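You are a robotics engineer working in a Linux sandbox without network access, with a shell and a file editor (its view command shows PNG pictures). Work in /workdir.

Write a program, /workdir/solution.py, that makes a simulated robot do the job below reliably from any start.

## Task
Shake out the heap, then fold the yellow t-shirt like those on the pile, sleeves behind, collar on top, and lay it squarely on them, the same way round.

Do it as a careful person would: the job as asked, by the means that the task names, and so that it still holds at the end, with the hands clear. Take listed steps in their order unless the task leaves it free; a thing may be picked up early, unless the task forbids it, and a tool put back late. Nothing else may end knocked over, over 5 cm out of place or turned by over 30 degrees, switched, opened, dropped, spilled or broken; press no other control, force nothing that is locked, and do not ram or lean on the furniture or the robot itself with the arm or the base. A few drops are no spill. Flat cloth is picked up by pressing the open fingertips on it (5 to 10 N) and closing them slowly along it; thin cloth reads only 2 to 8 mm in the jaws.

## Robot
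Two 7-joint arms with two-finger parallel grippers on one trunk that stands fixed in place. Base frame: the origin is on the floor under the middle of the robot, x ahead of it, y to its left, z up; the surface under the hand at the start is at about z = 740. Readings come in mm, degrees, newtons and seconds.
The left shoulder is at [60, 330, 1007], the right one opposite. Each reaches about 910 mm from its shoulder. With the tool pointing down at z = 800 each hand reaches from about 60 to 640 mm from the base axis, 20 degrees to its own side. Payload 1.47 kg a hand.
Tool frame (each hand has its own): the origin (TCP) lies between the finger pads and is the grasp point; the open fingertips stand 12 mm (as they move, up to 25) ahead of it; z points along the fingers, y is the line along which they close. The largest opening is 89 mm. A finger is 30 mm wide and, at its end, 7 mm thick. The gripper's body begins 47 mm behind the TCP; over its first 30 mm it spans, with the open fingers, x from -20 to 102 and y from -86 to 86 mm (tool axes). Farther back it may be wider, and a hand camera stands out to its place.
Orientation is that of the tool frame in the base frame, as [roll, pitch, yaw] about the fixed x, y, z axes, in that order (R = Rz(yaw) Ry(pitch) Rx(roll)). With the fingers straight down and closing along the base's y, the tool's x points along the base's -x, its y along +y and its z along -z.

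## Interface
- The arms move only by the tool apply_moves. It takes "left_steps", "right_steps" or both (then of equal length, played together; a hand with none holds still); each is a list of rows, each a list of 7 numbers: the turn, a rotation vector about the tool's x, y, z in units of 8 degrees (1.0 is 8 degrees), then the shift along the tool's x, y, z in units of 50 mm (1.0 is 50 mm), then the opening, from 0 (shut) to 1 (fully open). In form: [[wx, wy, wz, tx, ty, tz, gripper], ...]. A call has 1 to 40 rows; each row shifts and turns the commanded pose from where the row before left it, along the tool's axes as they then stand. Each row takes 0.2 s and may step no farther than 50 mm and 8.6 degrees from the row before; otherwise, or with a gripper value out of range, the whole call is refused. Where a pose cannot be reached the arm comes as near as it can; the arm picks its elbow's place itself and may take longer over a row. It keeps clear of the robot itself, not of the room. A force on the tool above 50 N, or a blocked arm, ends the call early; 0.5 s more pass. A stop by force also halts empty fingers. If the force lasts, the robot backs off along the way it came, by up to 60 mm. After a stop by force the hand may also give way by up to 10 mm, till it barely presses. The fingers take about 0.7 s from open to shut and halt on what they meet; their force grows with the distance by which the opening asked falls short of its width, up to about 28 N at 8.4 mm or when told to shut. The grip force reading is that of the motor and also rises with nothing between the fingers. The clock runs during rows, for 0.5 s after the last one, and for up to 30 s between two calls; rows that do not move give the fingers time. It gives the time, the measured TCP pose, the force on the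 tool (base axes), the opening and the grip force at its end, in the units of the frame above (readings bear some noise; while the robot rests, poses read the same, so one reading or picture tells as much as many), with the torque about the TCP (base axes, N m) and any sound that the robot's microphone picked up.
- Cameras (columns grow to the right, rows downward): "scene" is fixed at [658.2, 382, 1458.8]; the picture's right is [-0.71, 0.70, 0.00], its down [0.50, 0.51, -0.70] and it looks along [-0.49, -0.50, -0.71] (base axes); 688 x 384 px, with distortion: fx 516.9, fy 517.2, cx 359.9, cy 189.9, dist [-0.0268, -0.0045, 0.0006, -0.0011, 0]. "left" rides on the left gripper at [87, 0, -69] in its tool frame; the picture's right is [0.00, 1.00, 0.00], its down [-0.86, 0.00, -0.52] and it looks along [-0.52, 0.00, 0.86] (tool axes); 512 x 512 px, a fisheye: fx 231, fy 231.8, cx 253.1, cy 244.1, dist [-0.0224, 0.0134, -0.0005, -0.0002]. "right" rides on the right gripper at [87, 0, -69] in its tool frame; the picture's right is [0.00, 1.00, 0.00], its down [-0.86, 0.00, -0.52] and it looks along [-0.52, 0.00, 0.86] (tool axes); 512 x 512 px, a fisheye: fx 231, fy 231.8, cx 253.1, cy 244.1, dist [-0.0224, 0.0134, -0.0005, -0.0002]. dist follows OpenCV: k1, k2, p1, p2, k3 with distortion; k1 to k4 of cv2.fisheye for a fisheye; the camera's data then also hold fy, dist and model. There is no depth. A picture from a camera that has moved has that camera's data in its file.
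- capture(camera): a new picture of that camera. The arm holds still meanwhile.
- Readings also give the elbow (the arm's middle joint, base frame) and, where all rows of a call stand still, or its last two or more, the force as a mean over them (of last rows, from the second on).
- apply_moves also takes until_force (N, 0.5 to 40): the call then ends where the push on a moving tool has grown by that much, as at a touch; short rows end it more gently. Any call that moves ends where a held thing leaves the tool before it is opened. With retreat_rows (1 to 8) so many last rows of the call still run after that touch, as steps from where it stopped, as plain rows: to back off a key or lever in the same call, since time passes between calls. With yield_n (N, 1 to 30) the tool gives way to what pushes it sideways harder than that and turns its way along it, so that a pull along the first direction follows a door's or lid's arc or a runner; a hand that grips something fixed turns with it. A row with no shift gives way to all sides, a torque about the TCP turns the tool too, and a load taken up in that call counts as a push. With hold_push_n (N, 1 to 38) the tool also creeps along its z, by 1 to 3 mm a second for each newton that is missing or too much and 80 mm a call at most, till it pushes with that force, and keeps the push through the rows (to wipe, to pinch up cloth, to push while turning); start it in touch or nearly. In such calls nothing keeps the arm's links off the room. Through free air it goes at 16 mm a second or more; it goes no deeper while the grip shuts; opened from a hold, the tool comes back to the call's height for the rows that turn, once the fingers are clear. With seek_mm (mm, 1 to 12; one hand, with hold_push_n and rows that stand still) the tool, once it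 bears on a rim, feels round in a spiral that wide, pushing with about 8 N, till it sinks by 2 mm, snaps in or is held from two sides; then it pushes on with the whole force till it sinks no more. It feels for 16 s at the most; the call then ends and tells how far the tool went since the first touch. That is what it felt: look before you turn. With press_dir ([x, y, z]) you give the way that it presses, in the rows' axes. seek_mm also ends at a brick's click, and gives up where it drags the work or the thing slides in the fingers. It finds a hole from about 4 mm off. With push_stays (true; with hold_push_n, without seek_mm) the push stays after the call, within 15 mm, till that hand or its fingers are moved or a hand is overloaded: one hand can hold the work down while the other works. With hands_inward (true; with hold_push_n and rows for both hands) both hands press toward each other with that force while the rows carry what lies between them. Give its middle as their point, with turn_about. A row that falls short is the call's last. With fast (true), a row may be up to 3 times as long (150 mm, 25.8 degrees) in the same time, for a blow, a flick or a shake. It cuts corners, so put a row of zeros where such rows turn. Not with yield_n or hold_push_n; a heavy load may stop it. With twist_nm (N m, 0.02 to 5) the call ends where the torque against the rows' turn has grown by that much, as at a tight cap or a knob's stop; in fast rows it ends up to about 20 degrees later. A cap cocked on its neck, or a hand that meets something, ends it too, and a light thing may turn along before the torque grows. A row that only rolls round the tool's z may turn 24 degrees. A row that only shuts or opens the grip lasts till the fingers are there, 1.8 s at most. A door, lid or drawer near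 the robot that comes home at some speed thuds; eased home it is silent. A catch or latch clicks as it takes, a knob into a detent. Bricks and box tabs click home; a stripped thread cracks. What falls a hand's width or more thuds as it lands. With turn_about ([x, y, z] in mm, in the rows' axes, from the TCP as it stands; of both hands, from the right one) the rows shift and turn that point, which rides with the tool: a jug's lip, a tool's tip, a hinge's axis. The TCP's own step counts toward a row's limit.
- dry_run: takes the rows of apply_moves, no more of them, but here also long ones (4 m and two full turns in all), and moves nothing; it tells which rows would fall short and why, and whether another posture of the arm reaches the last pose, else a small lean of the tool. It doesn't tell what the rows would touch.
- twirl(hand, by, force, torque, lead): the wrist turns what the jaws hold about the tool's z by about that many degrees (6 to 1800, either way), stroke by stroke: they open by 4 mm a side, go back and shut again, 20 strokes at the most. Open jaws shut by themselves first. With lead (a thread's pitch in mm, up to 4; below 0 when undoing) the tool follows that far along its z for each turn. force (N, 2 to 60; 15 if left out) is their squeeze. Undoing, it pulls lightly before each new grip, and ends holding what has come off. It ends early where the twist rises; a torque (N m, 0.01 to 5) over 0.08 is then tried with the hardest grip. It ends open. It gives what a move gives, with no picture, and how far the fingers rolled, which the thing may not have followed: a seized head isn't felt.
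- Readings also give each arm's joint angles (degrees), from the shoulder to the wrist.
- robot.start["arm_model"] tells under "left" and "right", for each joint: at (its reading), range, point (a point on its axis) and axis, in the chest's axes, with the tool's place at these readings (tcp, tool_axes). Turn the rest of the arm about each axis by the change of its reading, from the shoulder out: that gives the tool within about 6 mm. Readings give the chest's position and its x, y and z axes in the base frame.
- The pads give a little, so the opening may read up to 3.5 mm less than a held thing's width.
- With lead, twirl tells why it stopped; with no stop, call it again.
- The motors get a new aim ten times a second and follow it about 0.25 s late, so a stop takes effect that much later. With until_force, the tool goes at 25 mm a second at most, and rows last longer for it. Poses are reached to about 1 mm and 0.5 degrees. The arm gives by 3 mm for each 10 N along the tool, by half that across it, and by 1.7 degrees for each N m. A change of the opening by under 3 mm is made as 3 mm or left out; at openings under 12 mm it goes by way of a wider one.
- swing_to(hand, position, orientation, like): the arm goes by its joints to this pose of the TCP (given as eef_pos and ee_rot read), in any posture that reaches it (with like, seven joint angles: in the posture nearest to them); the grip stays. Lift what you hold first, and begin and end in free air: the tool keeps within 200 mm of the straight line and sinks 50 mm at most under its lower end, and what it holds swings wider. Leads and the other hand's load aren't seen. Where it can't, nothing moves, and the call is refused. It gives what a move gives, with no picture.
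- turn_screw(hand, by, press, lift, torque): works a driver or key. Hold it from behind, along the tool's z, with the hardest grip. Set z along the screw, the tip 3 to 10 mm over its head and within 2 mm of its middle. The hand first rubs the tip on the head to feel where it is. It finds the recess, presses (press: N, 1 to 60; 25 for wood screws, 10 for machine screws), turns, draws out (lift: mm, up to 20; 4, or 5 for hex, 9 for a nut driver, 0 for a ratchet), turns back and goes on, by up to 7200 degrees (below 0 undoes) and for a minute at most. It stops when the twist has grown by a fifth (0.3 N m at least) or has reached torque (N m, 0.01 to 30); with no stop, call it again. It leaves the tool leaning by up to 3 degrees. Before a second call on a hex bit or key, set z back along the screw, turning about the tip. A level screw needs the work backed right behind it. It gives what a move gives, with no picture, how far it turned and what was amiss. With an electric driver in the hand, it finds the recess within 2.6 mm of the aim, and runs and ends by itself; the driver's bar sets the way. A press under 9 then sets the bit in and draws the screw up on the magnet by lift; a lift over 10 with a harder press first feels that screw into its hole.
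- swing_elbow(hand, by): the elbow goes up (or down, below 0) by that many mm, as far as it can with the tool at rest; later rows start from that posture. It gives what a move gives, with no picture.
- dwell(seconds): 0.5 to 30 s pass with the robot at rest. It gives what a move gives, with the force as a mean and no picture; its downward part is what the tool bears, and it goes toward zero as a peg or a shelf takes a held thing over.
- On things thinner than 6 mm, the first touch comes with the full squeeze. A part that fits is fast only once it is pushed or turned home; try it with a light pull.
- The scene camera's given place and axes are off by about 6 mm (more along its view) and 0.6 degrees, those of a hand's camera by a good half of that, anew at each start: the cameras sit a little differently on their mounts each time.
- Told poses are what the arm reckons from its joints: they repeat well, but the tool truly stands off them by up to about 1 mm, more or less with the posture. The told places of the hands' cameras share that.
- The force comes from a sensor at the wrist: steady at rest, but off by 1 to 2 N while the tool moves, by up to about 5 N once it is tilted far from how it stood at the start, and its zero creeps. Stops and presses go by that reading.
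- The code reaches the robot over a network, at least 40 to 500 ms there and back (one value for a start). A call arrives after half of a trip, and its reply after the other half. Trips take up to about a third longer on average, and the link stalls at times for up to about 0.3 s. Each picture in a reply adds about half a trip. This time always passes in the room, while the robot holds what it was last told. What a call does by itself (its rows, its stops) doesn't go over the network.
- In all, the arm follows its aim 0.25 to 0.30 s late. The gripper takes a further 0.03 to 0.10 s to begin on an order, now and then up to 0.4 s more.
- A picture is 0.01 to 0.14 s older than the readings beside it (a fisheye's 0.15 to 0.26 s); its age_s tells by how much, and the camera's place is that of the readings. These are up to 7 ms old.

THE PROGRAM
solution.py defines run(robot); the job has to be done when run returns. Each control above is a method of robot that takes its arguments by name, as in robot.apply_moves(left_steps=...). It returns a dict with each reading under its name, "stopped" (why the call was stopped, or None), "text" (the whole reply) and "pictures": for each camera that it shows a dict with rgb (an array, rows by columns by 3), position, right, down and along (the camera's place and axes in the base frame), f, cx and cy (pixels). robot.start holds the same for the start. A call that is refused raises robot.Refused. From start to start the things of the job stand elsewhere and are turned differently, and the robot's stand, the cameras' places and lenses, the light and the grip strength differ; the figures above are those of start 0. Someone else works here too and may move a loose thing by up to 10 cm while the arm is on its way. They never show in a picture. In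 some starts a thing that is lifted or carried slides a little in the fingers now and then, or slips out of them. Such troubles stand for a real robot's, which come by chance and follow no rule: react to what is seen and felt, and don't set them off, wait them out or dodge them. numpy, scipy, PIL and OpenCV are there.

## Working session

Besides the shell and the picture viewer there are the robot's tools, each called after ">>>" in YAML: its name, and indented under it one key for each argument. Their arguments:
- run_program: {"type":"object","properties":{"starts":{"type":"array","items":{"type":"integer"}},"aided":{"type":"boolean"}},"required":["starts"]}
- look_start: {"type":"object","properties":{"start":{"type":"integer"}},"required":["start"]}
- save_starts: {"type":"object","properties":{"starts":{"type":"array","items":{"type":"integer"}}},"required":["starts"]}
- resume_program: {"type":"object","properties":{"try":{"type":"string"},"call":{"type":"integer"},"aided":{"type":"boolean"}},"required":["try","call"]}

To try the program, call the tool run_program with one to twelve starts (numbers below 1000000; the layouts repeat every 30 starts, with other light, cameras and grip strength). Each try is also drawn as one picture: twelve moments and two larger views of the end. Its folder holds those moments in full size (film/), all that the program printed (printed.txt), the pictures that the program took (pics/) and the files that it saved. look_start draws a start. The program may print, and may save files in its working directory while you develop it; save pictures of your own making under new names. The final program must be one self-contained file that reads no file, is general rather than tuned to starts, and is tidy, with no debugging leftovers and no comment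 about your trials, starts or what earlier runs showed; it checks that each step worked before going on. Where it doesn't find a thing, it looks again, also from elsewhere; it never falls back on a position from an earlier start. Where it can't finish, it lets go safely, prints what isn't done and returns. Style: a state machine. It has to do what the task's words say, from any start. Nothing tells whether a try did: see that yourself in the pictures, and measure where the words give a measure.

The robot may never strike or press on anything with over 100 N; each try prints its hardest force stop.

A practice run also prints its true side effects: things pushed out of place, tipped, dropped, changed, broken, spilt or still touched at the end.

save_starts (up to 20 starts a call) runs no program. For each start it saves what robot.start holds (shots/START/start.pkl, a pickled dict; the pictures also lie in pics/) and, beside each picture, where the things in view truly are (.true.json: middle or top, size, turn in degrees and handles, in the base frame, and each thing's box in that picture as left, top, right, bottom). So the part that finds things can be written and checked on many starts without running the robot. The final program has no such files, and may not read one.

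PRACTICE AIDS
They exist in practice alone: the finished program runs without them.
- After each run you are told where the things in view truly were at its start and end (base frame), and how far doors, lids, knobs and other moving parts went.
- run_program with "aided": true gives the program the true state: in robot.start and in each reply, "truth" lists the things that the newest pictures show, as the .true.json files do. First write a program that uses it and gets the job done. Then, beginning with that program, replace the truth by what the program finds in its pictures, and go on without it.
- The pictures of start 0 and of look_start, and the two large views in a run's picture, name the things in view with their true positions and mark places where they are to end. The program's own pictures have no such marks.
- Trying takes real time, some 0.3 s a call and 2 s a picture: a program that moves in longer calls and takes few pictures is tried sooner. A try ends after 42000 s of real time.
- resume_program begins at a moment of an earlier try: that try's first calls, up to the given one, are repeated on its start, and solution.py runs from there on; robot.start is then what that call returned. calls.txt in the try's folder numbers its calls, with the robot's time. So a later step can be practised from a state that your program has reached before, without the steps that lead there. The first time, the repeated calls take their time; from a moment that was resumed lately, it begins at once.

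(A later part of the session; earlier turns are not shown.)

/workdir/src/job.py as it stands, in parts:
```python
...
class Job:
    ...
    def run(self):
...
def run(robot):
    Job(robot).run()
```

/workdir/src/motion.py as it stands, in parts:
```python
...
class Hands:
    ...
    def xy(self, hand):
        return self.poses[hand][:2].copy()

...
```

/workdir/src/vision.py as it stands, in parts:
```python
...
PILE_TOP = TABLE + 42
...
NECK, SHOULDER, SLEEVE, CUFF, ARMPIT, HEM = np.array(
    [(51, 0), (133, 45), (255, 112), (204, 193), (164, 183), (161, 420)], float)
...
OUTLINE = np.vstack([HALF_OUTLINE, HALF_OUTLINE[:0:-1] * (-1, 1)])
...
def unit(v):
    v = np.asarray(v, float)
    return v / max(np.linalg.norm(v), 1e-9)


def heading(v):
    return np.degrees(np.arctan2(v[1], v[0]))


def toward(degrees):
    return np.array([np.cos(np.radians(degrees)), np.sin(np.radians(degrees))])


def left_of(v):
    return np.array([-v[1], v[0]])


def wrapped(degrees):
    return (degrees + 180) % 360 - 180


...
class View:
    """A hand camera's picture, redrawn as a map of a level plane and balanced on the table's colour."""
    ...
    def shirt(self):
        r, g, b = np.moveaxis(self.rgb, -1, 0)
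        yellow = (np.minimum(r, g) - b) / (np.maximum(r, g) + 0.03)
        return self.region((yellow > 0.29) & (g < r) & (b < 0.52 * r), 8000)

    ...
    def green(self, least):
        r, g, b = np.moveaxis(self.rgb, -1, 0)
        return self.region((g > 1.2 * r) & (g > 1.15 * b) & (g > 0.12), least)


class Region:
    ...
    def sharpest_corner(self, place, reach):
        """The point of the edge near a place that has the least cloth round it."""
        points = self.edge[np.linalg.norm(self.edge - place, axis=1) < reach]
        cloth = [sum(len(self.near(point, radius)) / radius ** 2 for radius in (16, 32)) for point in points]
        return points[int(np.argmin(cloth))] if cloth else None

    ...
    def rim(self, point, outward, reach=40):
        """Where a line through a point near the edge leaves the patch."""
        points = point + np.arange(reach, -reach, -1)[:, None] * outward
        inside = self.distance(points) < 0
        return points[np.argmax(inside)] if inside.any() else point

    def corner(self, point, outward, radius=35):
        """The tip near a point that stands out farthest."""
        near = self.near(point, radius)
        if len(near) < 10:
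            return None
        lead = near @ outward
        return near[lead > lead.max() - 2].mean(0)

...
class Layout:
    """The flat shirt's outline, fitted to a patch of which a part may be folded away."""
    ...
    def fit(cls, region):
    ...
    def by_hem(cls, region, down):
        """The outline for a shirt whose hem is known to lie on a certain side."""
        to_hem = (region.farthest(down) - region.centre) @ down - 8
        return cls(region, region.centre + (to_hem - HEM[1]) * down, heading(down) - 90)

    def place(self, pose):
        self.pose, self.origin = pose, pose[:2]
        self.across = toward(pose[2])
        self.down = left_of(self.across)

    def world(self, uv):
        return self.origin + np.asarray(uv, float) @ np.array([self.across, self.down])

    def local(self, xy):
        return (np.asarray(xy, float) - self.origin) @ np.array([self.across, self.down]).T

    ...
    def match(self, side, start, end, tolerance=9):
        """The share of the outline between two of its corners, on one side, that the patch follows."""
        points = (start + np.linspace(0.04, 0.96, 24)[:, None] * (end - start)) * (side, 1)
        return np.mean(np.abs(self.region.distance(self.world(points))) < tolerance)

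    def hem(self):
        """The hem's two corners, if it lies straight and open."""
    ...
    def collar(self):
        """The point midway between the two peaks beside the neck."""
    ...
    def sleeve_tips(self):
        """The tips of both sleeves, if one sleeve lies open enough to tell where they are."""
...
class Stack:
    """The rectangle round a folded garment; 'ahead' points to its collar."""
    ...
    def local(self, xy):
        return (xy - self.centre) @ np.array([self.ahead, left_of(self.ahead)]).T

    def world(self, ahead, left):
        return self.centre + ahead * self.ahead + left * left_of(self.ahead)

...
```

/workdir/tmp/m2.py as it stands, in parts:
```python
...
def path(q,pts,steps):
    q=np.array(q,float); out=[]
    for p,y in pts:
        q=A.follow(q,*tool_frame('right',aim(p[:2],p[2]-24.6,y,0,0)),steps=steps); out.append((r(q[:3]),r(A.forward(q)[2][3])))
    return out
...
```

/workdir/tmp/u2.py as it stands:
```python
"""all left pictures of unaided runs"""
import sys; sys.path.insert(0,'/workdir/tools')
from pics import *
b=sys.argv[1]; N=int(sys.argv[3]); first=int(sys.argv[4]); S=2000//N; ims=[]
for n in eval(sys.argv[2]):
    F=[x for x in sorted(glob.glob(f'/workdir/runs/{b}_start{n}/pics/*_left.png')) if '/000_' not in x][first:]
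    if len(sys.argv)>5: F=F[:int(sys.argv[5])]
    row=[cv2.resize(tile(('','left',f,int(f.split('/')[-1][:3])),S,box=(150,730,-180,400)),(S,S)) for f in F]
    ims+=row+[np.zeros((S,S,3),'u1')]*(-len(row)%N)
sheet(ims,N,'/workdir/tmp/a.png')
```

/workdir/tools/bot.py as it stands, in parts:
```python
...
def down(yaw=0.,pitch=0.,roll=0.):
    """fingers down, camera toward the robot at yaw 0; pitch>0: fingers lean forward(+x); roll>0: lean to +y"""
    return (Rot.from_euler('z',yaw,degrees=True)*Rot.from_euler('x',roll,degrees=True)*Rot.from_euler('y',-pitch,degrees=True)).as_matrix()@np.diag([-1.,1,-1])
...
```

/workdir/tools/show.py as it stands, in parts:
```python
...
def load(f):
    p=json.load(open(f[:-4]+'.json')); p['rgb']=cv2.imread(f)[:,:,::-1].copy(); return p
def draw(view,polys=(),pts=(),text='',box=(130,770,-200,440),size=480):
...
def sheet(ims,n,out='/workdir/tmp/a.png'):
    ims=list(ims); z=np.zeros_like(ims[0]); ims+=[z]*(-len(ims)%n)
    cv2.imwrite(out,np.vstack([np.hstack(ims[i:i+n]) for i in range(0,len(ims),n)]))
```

View /workdir/tmp/v.png

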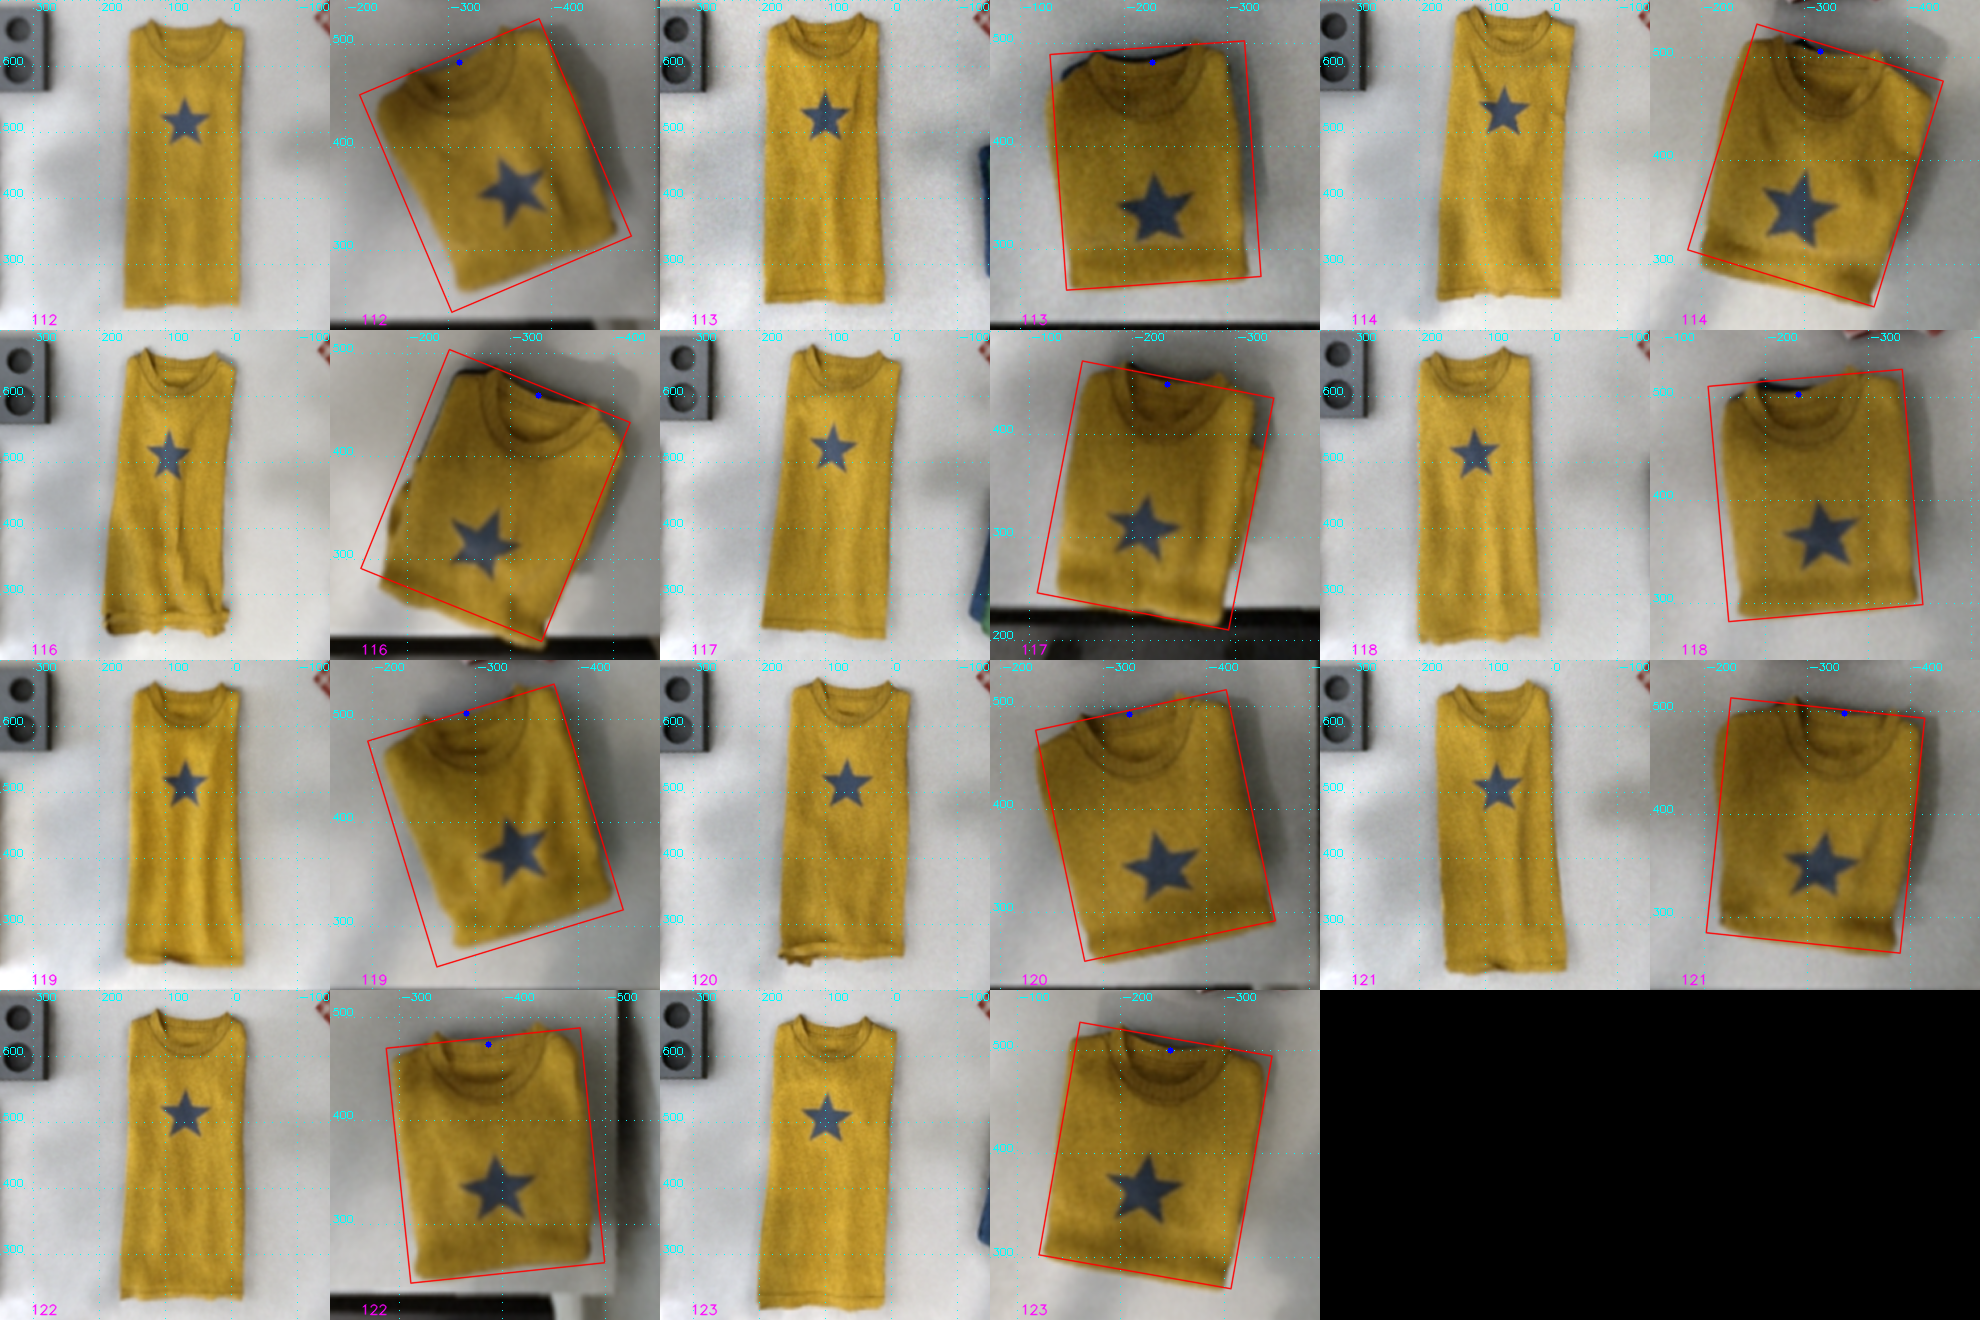

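View /workdir/tmp/a.png

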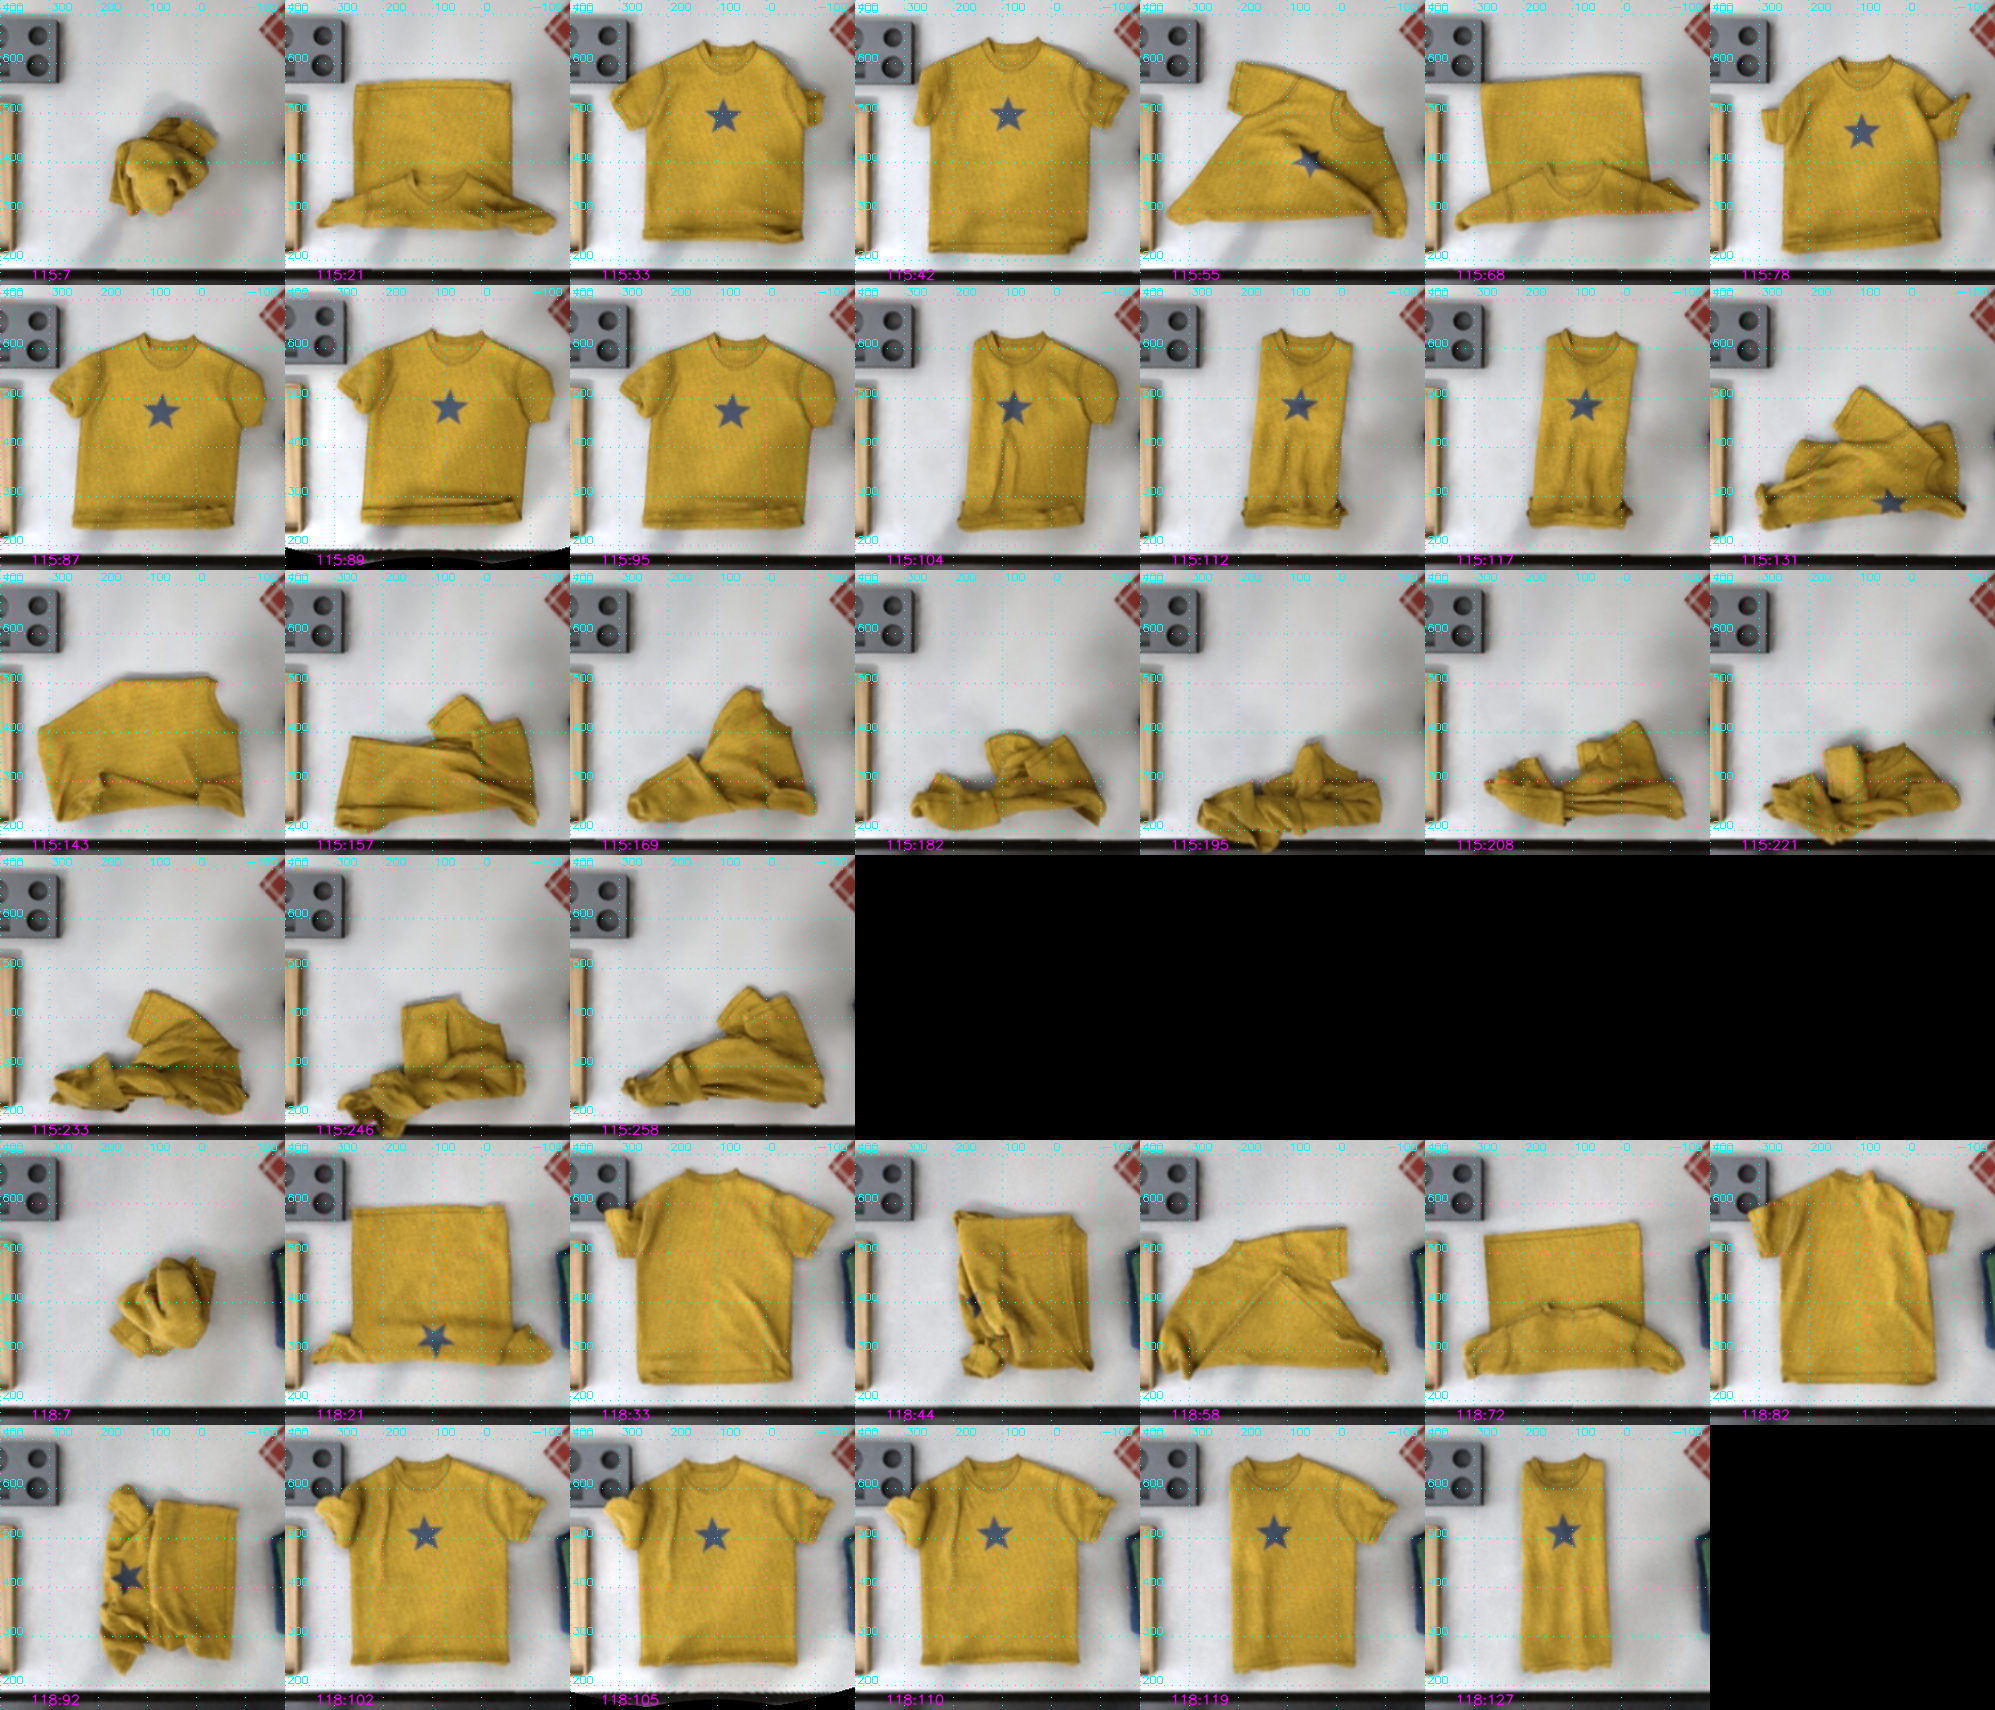

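```bash
cd /workdir && cat tools/pics.py | head -60; cat src/dev.py; cat old/wrapper_018.py | head -80; sed -n 1,60p runs/020_start115/calls.txt | tr '\n' ';'; cat runs/020_start115/pics/033_left.json
```

```text
"""pictures by call number of a dev run"""
import sys,glob,json,re; sys.path.insert(0,'/workdir/tools')
from show import *
from vision import *
def caps(run):
    """list of (state, camera, file) for each capture"""
    import os
    f=run+'/log.txt' if os.path.exists(run+'/log.txt') else run+'/printed.txt'
    files=[x for x in sorted(glob.glob(run+'/pics/*.png')) if '/000_' not in x]; out=[]; st=''
    for l in open(f):
        if l.startswith('== '): st=l[3:].strip()
        m=re.match(r'(\d+) cap (\w+)',l)
        if m and len(out)<len(files): out.append((st,'snap' if prev=='snap' and m[2]!='scene' else m[2],files[len(out)],int(m[1])))
        prev=l.strip()
    return out
def tile(c,size=400,box=(130,770,-200,440),crop=None):
    st,cam,f,n=c; p=load(f); label='%s:%d %s'%(f.split('/')[-3].split('start')[-1],n,st)
    if cam=='snap' and not crop: crop=(0,0,512,512)
    if cam=='scene' or crop:
        im=p['rgb'][:,:,::-1]
        im=im[:,152:536] if crop is None else im[crop[1]:crop[3],crop[0]:crop[2]]
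        im=cv2.resize(im,(int(size*(box[3]-box[2])/(box[1]-box[0])),size),interpolation=cv2.INTER_CUBIC); cv2.putText(im,label,(30,size-6),0,.45,(255,0,255),1,cv2.LINE_AA); return im
    return np.ascontiguousarray(draw(View(p),text=label,box=box,size=size))
import json, os, sys, time, traceback, functools
sys.path.insert(0,'/workdir/src')
import numpy as np
import job, motion, vision
from job import *
LOG=[None]; OPT={}
def log(*a):
    if LOG[0] is None: print(*a)
    else: print(*a,file=LOG[0],flush=True)
def r(a,n=0): return np.round(np.asarray(a,float),n).astype(int if n==0 else float).tolist()
class Stop(Exception): pass
class Spy:
    def __init__(s,robot,limit): s.r=robot; s.start=robot.start; s.Refused=robot.Refused; s.n=0; s.limit=limit; s.note=''
    def __getattr__(s,name):
        def f(**kw):
            l=getattr(s.r,name)(**kw); s.n+=1; s.last=l
            if name=='capture':
                log(s.n,'cap',kw['camera'])
                for t in l.get('truth') or []:
                    if isinstance(t,dict) and t.get('name','').startswith('yellow') and 'own_corners' in t:
                        log('     T',r(t['own_corners']+[t['neck']]),t['lies_open'],t['top_z'],'C',r(t['corners']))
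            else:
                n=len(kw.get('left_steps') or kw.get('right_steps') or [])
                log(s.n,name[:2]+str(n),'t=%.1f'%l['clock'],'|'.join('%s%s F%s g%.1f'%(h[0],r(l[h+'_eef_pos']),r(l[h+'_wrist_force']),l[h+'_finger_gap']) for h in HANDS).replace(', ',','),'e'+str(r(l.get('right_elbow',0))).replace(' ',''),'j'+str(r(l['right_joint angles'][:3])).replace(' ',''),s.note,(l['stopped'] or '')[:50],'REACH' if 'out of reach' in l['text'] else ''); s.note=''
            if l.get('clock',0)>s.limit: raise Stop()
            return l
        return f
STATES='start survey shake_out spread turn_round true_up fold_sides stack inspect fetch draw_out recover give_up'.split()
class DevJob(Job):
    def __init__(s,robot):
        super().__init__(robot); s.spy=robot; s.states=[]
        room=s.hands.room
        def logged(path):
            v=room(path); robot.note='m'+str(r(v.min(0))).replace(', ',',')
            if v.min()<0: log('   MARGIN',r(v.min(0)),'rows',v.argmin(0).tolist(),'of',len(v)-1,'first',r(v[0]))
            return v
        s.hands.room=logged
        for name in STATES: setattr(s,name,s.wrap(name,getattr(s,name)))
    def wrap(s,name,f):
        def g():
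            log('==',name); s.states.append(''.join(w[0] for w in name.split('_')) if '_' in name else 'beg' if name=='start' else name[:3])
            try: return f()
            except (Mishap,s.spy.Refused) as e:
                log('MISHAP',e); s.states.append('!'+str(e)[:22]+'!')
                if s.mishaps>=OPT.get('fails',3): raise Stop()
                raise
        g.__name__=name; return g
    def snapshot(s,camera='scene'):
        if OPT.get('snap',1): log('snap'); s.spy.capture(camera=camera)
    def survey(s):
        nxt=Job.survey(s); L=s.layout
        log('   fit',round(L.score),'area',round(s.shirt.area/100),r(L.pose),'front',L.shows_front(),'hem',r(np.linalg.norm(np.subtract(*L.hem()))) if L.hem() else None,[[r(10*L.match(sd,a,b,11)) for a,b in((NECK,SLEEVE),(SLEEVE,CUFF),(ARMPIT,HEM),(HEM,HEM*(0,1)))] for sd in(1,-1)])
        return nxt
    def true_up(s):
        nxt=Job.true_up(s); log('   camera',{h:r(v[:2],1) for h,v in s.hands.camera_errors.items()}); return nxt
    def tuck(s,crease,outward):
        log('   crease',r(crease)); v=super().tuck(crease,outward); log('   lies  ',r(v),'off',r((v-crease)@outward)); return v
    def carry(s,middle,ahead,span,length):
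        log('   carry',r(middle),r(heading(ahead)),r(span),r(length),'pile',r(s.pile.centre),r(heading(s.pile.ahead),1),r([s.pile.length,s.pile.width])); return super().carry(middle,ahead,span,length)
    def fault(s):
        f=super().fault(); P=s.pile; last=s.spy.last
        y=View(dict(last['pictures']['right'],position=last['pictures']['right']['position']-s.hands.camera_errors['right']),PILE_TOP+30).shirt()
        if y:
            e=P.local(y.edge); top=e[:,0].max(); w=[e[np.abs(top-e[:,0]-v)<6][:,1] for v in (50,120,195)]
            t=('RESULT',f and 'FAULT','along',r([e[:,0].min(),top]),'sides',[(r(x.max()),r(x.min())) for x in w if len(x)],'pile',r([P.length,P.width])); log('  ',*t); s.states.append(' '.join(map(str,t)))
        log('TRUTH',json.dumps([t for t in last.get('truth') or [] if 'shirt' in t['name']]))
        s.snapshot()
        return f
def go(robot,cls=DevJob,limit=220,file=False,**opt):
    if file: LOG[0]=open('log.txt','w')
    OPT.update(opt); log(opt)
    for k,v in opt.items():
        if k.isupper() and len(k)>1: assert hasattr(job,k),k; setattr(job,k,v)
    J=cls(Spy(robot,limit)); go.job=J
    if hasattr(robot,'job'): robot.job=J
    try: J.run()
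    except Stop: J.states.append('TIME')
    except Exception: log(traceback.format_exc()); J.states.append(traceback.format_exc()[-200:])
    print(*[x for x in J.states if x!='sur'])
import sys; sys.path.insert(0,'/workdir/src')
from dev import *
V={n:{} for n in (60,62,64,69,70,73,77,81,86,84,87)}; V[83]=dict(jumble=1,fails=6)
class J(DevJob):
    def survey(s):
        nxt=super().survey()
        if OPT.get('jumble') and 'fet' not in s.states: return s.fetch
        return nxt
def options(n): return V.get(n,{})
def run(robot):
    go(robot,J,limit=205,file=True,**options(int(os.getcwd().split('start')[-1])))
1 3.9 s swing_to;2 7.4 s swing_to;3 8.9 s apply_moves;4 9.0 s capture;5 10.1 s apply_moves;6 10.3 s capture;7 13.4 s apply_moves;8 15.7 s apply_moves;9 18.0 s apply_moves;10 21.6 s apply_moves;11 24.2 s apply_moves;12 28.6 s apply_moves;13 34.3 s apply_moves;14 35.6 s apply_moves;15 38.2 s apply_moves;16 38.3 s capture;17 42.0 s apply_moves;18 44.3 s apply_moves;19 47.8 s apply_moves;20 55.0 s apply_moves;21 56.7 s apply_moves;22 59.4 s apply_moves;23 60.7 s swing_to;24 60.9 s capture;25 64.5 s apply_moves;26 66.9 s apply_moves;27 69.8 s apply_moves;28 77.0 s apply_moves;29 79.5 s apply_moves;30 81.7 s apply_moves;31 81.8 s capture;32 85.2 s apply_moves;33 87.7 s apply_moves;34 90.1 s apply_moves;35 91.0 s apply_moves;36 93.7 s apply_moves;37 95.7 s apply_moves;38 101.3 s apply_moves;39 102.8 s apply_moves;40 105.4 s apply_moves;41 105.5 s capture;42 109.6 s apply_moves;43 111.9 s apply_moves;44 114.4 s apply_moves;45 115.3 s apply_moves;46 118.0 s apply_moves;47 119.9 s apply_moves;48 126.3 s apply_moves;49 127.7 s apply_moves;50 130.2 s apply_moves;51 130.4 s capture;52 133.9 s apply_moves;53 136.2 s apply_moves;54 138.9 s apply_moves;55 146.2 s apply_moves;56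 147.9 s apply_moves;57 149.8 s apply_moves;58 151.1 s swing_to;59 151.3 s capture;60 153.9 s apply_moves;{"position": [476.3, 109.0, 1229.6], "right": [-0.0037, -1.0, -0.0017], "down": [-0.8584, 0.0023, 0.513], "along": [-0.513, 0.0034, -0.8584], "f": 231.0, "cx": 253.1, "cy": 244.1, "fy": 231.8, "dist": [-0.0224, 0.0134, -0.0005, -0.0002], "model": "fisheye", "age_s": 0.239}
```

```bash
cd /workdir && cat > tmp/h1.py <<'E'
"""shirt length after each spread against the left camera's error"""
import sys; sys.path.insert(0,'/workdir/tools')
from pics import *
from multiprocessing import Pool
def one(run):
    F=[x for x in sorted(glob.glob(run+'/pics/*.png')) if '/000_' not in x]; P=[load(f) for f in F]; cam=[f[:-4].split('_')[-1] for f in F]
    left=[i for i in range(len(P)) if cam[i]=='left']
    ks=[i for i in left if P[i]['right'][1]*P[left[0]]['right'][1]<0]
    if not ks: return None
    k=ks[0]; c=[View(P[i]).shirt().centre for i in (k-1,k,k+1)]; E=c[0]-(c[0]+c[1])/2
    out=[]
    for i in left:
        if i>=k: break
        R=View(dict(P[i],position=np.array(P[i]['position'])-np.r_[E,0])).shirt(); L=Layout.fit(R)
        if L.down[0]<-0.9 and L.score>500:
            col=L.collar(); hem=[R.rim(L.world((u,410)),L.down,70) for u in (-140,0,140)]
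            out.append((F[i].split('/')[-1][:3],[int((h-col)@L.down) for h in hem],int(hem[1][0])))
    return run.split('/')[-1],E.round(1),out
runs=[r for b in sys.argv[1].split(',') for r in sorted(glob.glob(f'/workdir/runs/{b}_start*'))]
with Pool(4) as p:
    for o in sorted([o for o in p.map(one,runs) if o],key=lambda o:o[1][0]): print(*o)
E
nproc; time python tmp/h1.py 018,019,020
```

```text
2
020_start123 [-6.  -5.1] [('033', [388, 403, 411], 247), ('043', [410, 430, 423], 221)]
020_start115 [-4.7  2.9] [('033', [403, 401, 404], 247), ('042', [418, 435, 425], 219), ('078', [382, 384, 381], 229), ('087', [379, 391, 401], 241)]
019_start101 [-3.8  2.8] [('034', [407, 404, 402], 245), ('043', [415, 414, 414], 245)]
020_start121 [-3.3  2.1] [('033', [407, 410, 413], 241), ('043', [432, 435, 433], 227)]
018_start70 [-2.7  0.1] [('034', [438, 431, 421], 225), ('056', [426, 424, 425], 241)]
020_start122 [-2.5 -1.9] [('033', [410, 409, 403], 241), ('055', [418, 415, 415], 245)]
019_start103 [-1.8  1. ] [('034', [434, 438, 431], 211), ('095', [440, 433, 420], 217), ('114', [423, 417, 428], 239)]
020_start120 [-1.5 -0.1] [('033', [430, 431, 426], 225), ('055', [426, 415, 422], 249)]
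019_start102 [-0.9  0.6] [('034', [413, 410, 410], 239), ('043', [425, 426, 428], 223)]
018_start86 [-0.4  2.7] [('034', [409, 408, 408], 239), ('057', [426, 424, 425], 231)]
019_start100 [-0.2  6.8] [('033', [427, 432, 428], 220), ('097', [430, 433, 426], 220), ('106', [428, 429, 431], 245)]
019_start111 [-0.2  3.9] [('033', [422, 427, 417], 223), ('054', [425, 421, 428], 233)]
018_start87 [0.2 5.8] [('034', [415, 427, 431], 221), ('043', [422, 415, 422], 249)]
019_start107 [0.3 0.8] [('094', [435, 428, 418], 223), ('127', [421, 426, 426], 223), ('169', [400, 399, 409], 225), ('211', [423, 427, 429], 231), ('218', [427, 419, 422], 245)]
019_start109 [0.7 3.7] [('034', [425, 430, 422], 221), ('043', [422, 425, 425], 239)]
018_start77 [ 0.8 -4.4] [('033', [426, 430, 418], 219), ('055', [432, 426, 421], 249)]
018_start64 [1.2 7.3] [('034', [434, 428, 417], 229), ('057', [422, 419, 414], 239)]
018_start81 [1.2 3.6] [('033', [430, 432, 420], 231), ('054', [434, 421, 425], 247)]
020_start118 [1.4 3.3] [('033', [433, 430, 419], 235), ('082', [423, 420, 400], 235), ('102', [425, 415, 417], 247)]
018_start84 [1.5 1.6] [('033', [421, 434, 432], 221), ('042', [425, 428, 422], 243)]
020_start114 [1.5 1.6] [('033', [369, 431, 423], 217), ('042', [431, 419, 424], 251)]
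019_start104 [1.6 5.4] [('034', [423, 423, 393], 231), ('099', [427, 428, 413], 227), ('118', [430, 426, 424], 239)]
018_start83 [ 1.9 -2.5] [('058', [418, 434, 430], 229), ('078', [432, 425, 432], 243)]
020_start113 [1.9 2.8] [('033', [431, 432, 427], 225), ('043', [442, 431, 422], 243)]
020_start119 [2.1 1.3] [('033', [424, 427, 412], 235), ('055', [432, 433, 430], 235)]
019_start108 [ 2.6 -1.1] [('032', [417, 433, 435], 227), ('042', [429, 435, 432], 239)]
019_start110 [2.8 1.1] [('033', [420, 429, 422], 223), ('043', [425, 414, 417], 247)]
020_start117 [ 3.8 -2.9] [('033', [427, 434, 431], 233), ('042', [426, 431, 432], 239)]
020_start116 [ 4.4 -0.4] [('031', [421, 433, 423], 221), ('054', [430, 427, 421], 233)]
019_start106 [ 4.7 -0.5] [('033', [432, 436, 432], 232), ('095', [422, 390, 364], 233), ('138', [441, 429, 424], 233), ('196', [427, 431, 425], 235)]
018_start62 [5.  0.1] [('031', [434, 437, 433], 227), ('054', [434, 433, 425], 235)]
020_start112 [6.1 2. ] [('032', [424, 430, 438], 229), ('041', [430, 422, 429], 245)]
019_start105 [ 6.4 -0.7] [('033', [430, 433, 429], 229), ('054', [422, 426, 427], 236)]
real	0m52.550s
user	1m40.538s
sys	0m0.698s
```

```bash
cd /workdir && ls runs/020_start114 runs/020_start114/film && python - <<'E'
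import cv2,numpy as np
im=cv2.imread('/workdir/runs/020_start114/film.png'); print(im.shape)
E
cat > tmp/c1.py <<'E'
"""collar against the creases: after the first tuck, in the strip, in the packet"""
import sys; sys.path.insert(0,'/workdir/tools')
from pics import *
from multiprocessing import Pool
def neck(R,origin,down):
    L=Layout.__new__(Layout); L.region=R; L.place(np.r_[origin,heading(down)-90]); return L.collar()
def one(run):
    F=[x for x in sorted(glob.glob(run+'/pics/*.png')) if '/000_' not in x]; cam=[f[:-4].split('_')[-1] for f in F]
    if 'lies folded' not in open(run+'/printed.txt').read() and 'RESULT' not in open(run+'/printed.txt').read(): return
    Lf=[f for f,c in zip(F,cam) if c=='left']
    flat,half,strip=[View(load(f)).shirt() for f in Lf[-3:]]
    L=Layout.fit(flat); c0=L.collar(); hem=np.mean(L.hem(),0); down=unit(hem-c0); lw=left_of(-down)
    def star(R):
        rgb=R.view.rgb; m=(R.distance.values<-8)&(rgb[...,2]>0.9*rgb[...,0]); return R.view.xy[m].mean(0)
    o=[]
    for R in (flat,half,strip):
        c=neck(R,c0,down); s=star(R)
        e=[(R.rim(c+v*down+sd*90*lw,sd*lw,50)-c)@lw for sd in (1,-1) for v in (60,)]
        o.append((c,s,e))
    y=View(load(F[-1]),PILE_TOP+15).shirt(); g=Stack(View(load(F[-3]),PILE_TOP-12).green(20000)); K=Stack(y,g.ahead)
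    c=neck(y,K.world(K.length/2,0),-K.ahead); s=star(y); lw2=left_of(K.ahead)
    e=[(y.rim(c-60*K.ahead+sd*90*lw2,sd*lw2,50)-c)@lw2 for sd in (1,-1)]
    return [int(run.split('start')[-1]),(o[1][0]-c0)@lw,o[1][2][0],(o[2][0]-c0)@lw,*o[2][2],-sum(o[2][2])/2,*e,-sum(e)/2,K.local(c)[1],K.local(s)[1],g.local(c)[1],wrapped(heading(K.ahead)-heading(g.ahead))]
runs=[r for b in sys.argv[1].split(',') for r in sorted(glob.glob(f'/workdir/runs/{b}_start*'))]
with Pool(2) as p: A=np.array([o for o in p.map(one,runs) if o])
np.set_printoptions(linewidth=200)
print('start | moved, left crease | moved, left, right, off | packet left, right, off | neck-own, star-own, neck-pile, turn'); print(A.round().astype(int)); print(A.mean(0).round(1)); print(A.std(0).round(1))
E
python tmp/c1.py 019,020
```

```text
runs/020_start114:
calls.txt
film
film.png
pics
printed.txt
solution.py

runs/020_start114/film:
00_0s.png
01_15s.png
02_27s.png
03_46s.png
04_59s.png
05_73s.png
06_84s.png
07_98s.png
08_111s.png
09_127s.png
10_145s.png
11_163s.png
(1000, 1280, 3)
start | moved, left crease | moved, left, right, off | packet left, right, off | neck-own, star-own, neck-pile, turn
[[ 100    9   86    3   85  -95    5  101 -104    1    1    3    1    0]
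 [ 101    9   84    3   86  -96    5   94 -104    5    5    6    6    0]
 [ 102    9   91   -3   95  -90   -2  115  -92  -11  -11   -3   -6    2]
 [ 103    7   93   -1   97  -88   -4  107  -92   -7   -5   -1   -1    1]
 [ 104   11   84    7   84  -98    7   92 -101    4    5    1    7    0]
 [ 105   11   85    1   89  -95    3   99  -98    0   -1    1    3    1]
 [ 106   13   86    3   92  -91   -1  102  -92   -5   -5   -2   -8    0]
 [ 107   11   82    5   80  -97    8   97  -95   -1   -1    8    2    0]
 [ 108    7   95   -5   95  -80   -7  100  -84   -8   -7   -2    0    3]
 [ 109    7   83   -3   85  -96    6   89 -108    9    9    9   16    2]
 [ 110    7   85   -7   92  -91   -1  101 -103    1    1    4   10    3]
 [ 111   11   85    7   77 -100   12   96 -101    2    3   12    8    1]
 [ 112    9   87    3   85  -88    1  115  -73  -21  -21   -1  -25    0]
 [ 113   13   94    9   90  -78   -6  112  -72  -20  -19   -3  -10    2]
 [ 114    9   85    3   73 -100   14   76 -122   23   24    6   33    3]
 [ 116   13   85    5   72  -93   10   84 -102    9   11    0   -2   -5]
 [ 117    5   87   -5   83  -84    0  106  -82  -12  -13   10  -15   -1]
 [ 118    9   88   11   74  -93   10   78 -104   13   13   -1   10   -1]
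 [ 119   13   87    1   87  -78   -5   98  -84   -7   -7   -5  -11    0]
 [ 120   11   89   -3   93  -84   -4  108  -90   -9   -9    4   -1    2]
 [ 121   11   91    5   89  -84   -2  126  -79  -24  -23   -8  -17    2]
 [ 122    9   87   -7   95  -80   -8   98  -87   -5   -5    2   -6    0]
 [ 123   11   84    7   84  -95    5   97 -100    2    1    4    0   -1]]
[111.3   9.8  87.1   1.7  86.2 -90.2   2.   99.6 -94.3  -2.7  -2.3   2.   -0.3   0.6]
[ 7.   2.2  3.5  5.   7.1  6.9  6.2 11.4 11.7 10.9 11.   4.9 11.9  1.7]
```

View /workdir/runs/020_start114/film.png

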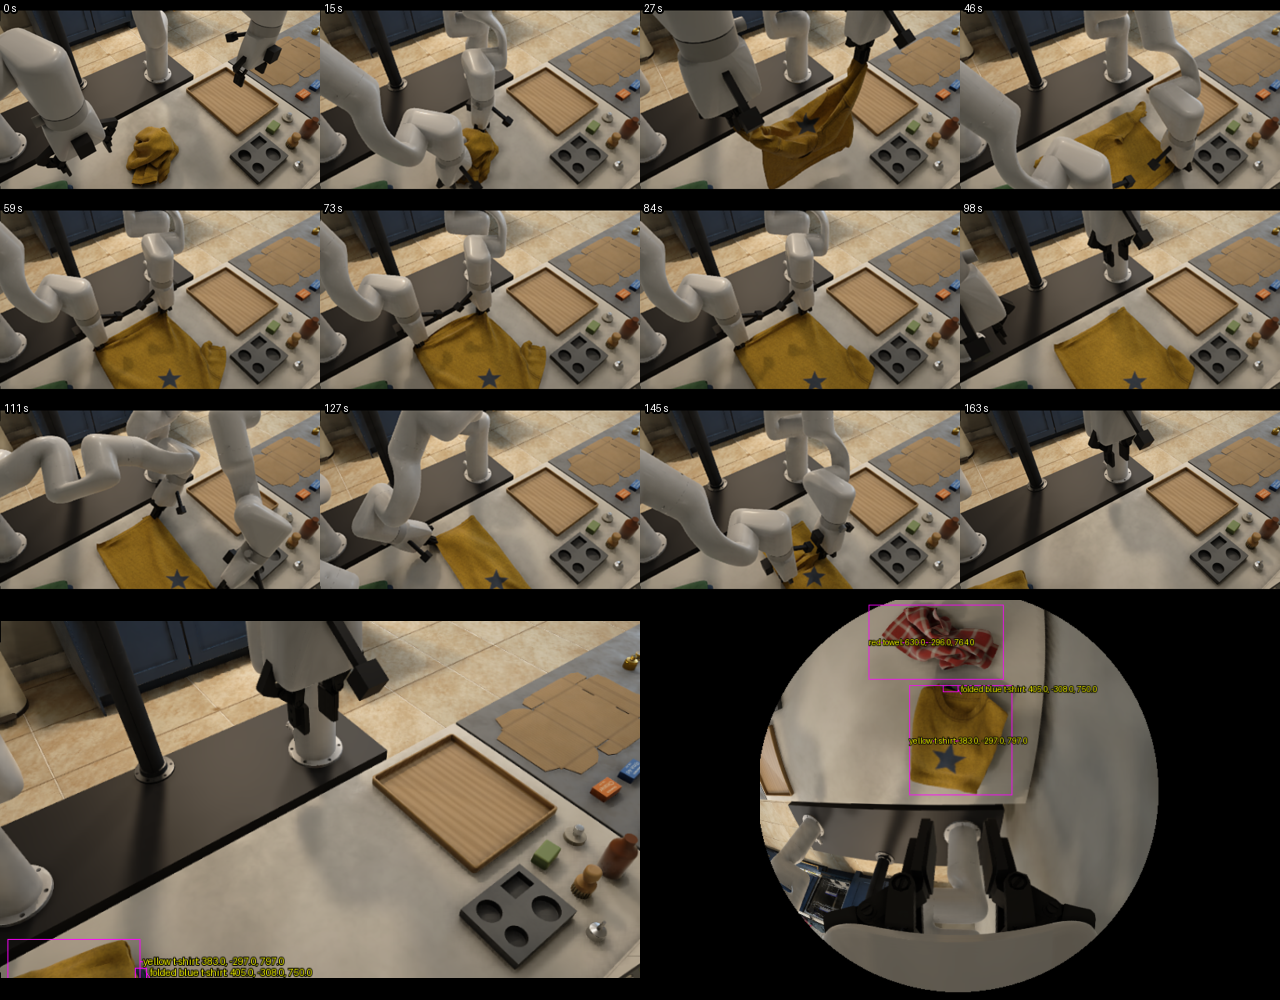

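```bash
cd /workdir && cat > tmp/t5.py <<'E'
import sys; sys.path.insert(0,'/workdir/tools')
from pics import *
ims=[]
f=lambda b,n,k:glob.glob('/workdir/runs/%s_start%d/pics/%03d_left.png'%(b,n,k))[0]
items=[('020',115,42,0),('020',115,33,0),('020',115,78,0),('020',115,87,0),('020',118,44,1),('019',104,44,1),('019',106,42,1),('019',106,146,1),('019',107,135,1),('019',106,95,0),('020',114,33,0),('020',115,143,0)]
for b,n,k,pr in items:
    v=View(load(f(b,n,k))); R=v.shirt(); L=Layout.by_hem(R,toward(-90)) if pr else Layout.fit(R)
    C=[R.corner(L.world(HEM*(s,1)),s*L.across+L.down,70) for s in (1,-1)]
    t=''
    if all(c is not None for c in C):
        down=left_of(unit(C[0]-C[1])); hem,sides=np.linspace(*C,20),np.linspace(C,C-100*down,8)
        t='span %d hem %d sides %d'%(np.linalg.norm(C[0]-C[1]),np.abs(R.distance(hem)).max(),np.abs(R.distance(sides)).max())
    print(n,k,round(L.score),t,L.hem() is not None,'tips',L.sleeve_tips() is not None,[[round(L.match(s,a,b),1) for a,b in((SHOULDER,SLEEVE),(SLEEVE,CUFF))] for s in (1,-1)],'area',round(R.area/100))
    tips=[R.sharpest_corner(L.world(SLEEVE*(s,1)),75) for s in (1,-1)]
    ims.append(np.ascontiguousarray(draw(v,[(L.world(OUTLINE),(255,0,0))],[(p,(0,0,255)) for p in C if p is not None]+[(p,(0,255,0)) for p in tips if p is not None],text='%d:%d'%(n,k),box=(150,730,-180,400),size=480)))
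sheet(ims,4,'/workdir/tmp/v.png')
E
python tmp/t5.py; python tmp/u2.py 018 "(83,73,69)" 8 0; cp tmp/a.png tmp/a1.png; python tmp/u2.py 019 "(103,107)" 8 0 9; python - <<'E'
import cv2,numpy as np
cv2.imwrite('/workdir/tmp/a.png',np.vstack([cv2.imread('/workdir/tmp/a1.png'),cv2.imread('/workdir/tmp/a.png')]))
E
```

```text
115 42 812 span 312 hem 26 sides 15 False tips False [[np.float64(0.4), np.float64(0.0)], [np.float64(1.0), np.float64(1.0)]] area 1416
115 33 736 span 316 hem 8 sides 4 True tips False [[np.float64(0.2), np.float64(0.8)], [np.float64(0.0), np.float64(0.0)]] area 1298
115 78 639 span 313 hem 9 sides 9 True tips False [[np.float64(0.0), np.float64(0.0)], [np.float64(0.0), np.float64(0.9)]] area 1213
115 87 792 span 316 hem 7 sides 11 True tips False [[np.float64(0.7), np.float64(0.0)], [np.float64(0.6), np.float64(0.0)]] area 1299
118 44 490 span 308 hem 24 sides 12 False tips False [[np.float64(0.0), np.float64(0.0)], [np.float64(0.0), np.float64(0.0)]] area 795
104 44 255 span 302 hem 13 sides 36 False tips False [[np.float64(0.0), np.float64(0.0)], [np.float64(0.0), np.float64(0.0)]] area 644
106 42 -7 span 285 hem 17 sides 57 False tips False [[np.float64(0.0), np.float64(0.0)], [np.float64(0.0), np.float64(0.0)]] area 746
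106 146 250 span 312 hem 37 sides 57 False tips False [[np.float64(0.0), np.float64(0.0)], [np.float64(0.0), np.float64(0.0)]] area 735
107 135 397 span 303 hem 14 sides 48 False tips False [[np.float64(0.0), np.float64(0.0)], [np.float64(0.0), np.float64(0.0)]] area 624
106 95 737 span 325 hem 8 sides 19 True tips False [[np.float64(0.4), np.float64(0.0)], [np.float64(1.0), np.float64(0.3)]] area 1270
114 33 689 span 300 hem 11 sides 11 True tips False [[np.float64(0.8), np.float64(0.0)], [np.float64(0.0), np.float64(0.0)]] area 1351
115 143 461 span 278 hem 22 sides 41 False tips False [[np.float64(0.0), np.float64(0.0)], [np.float64(0.0), np.float64(0.0)]] area 949
```

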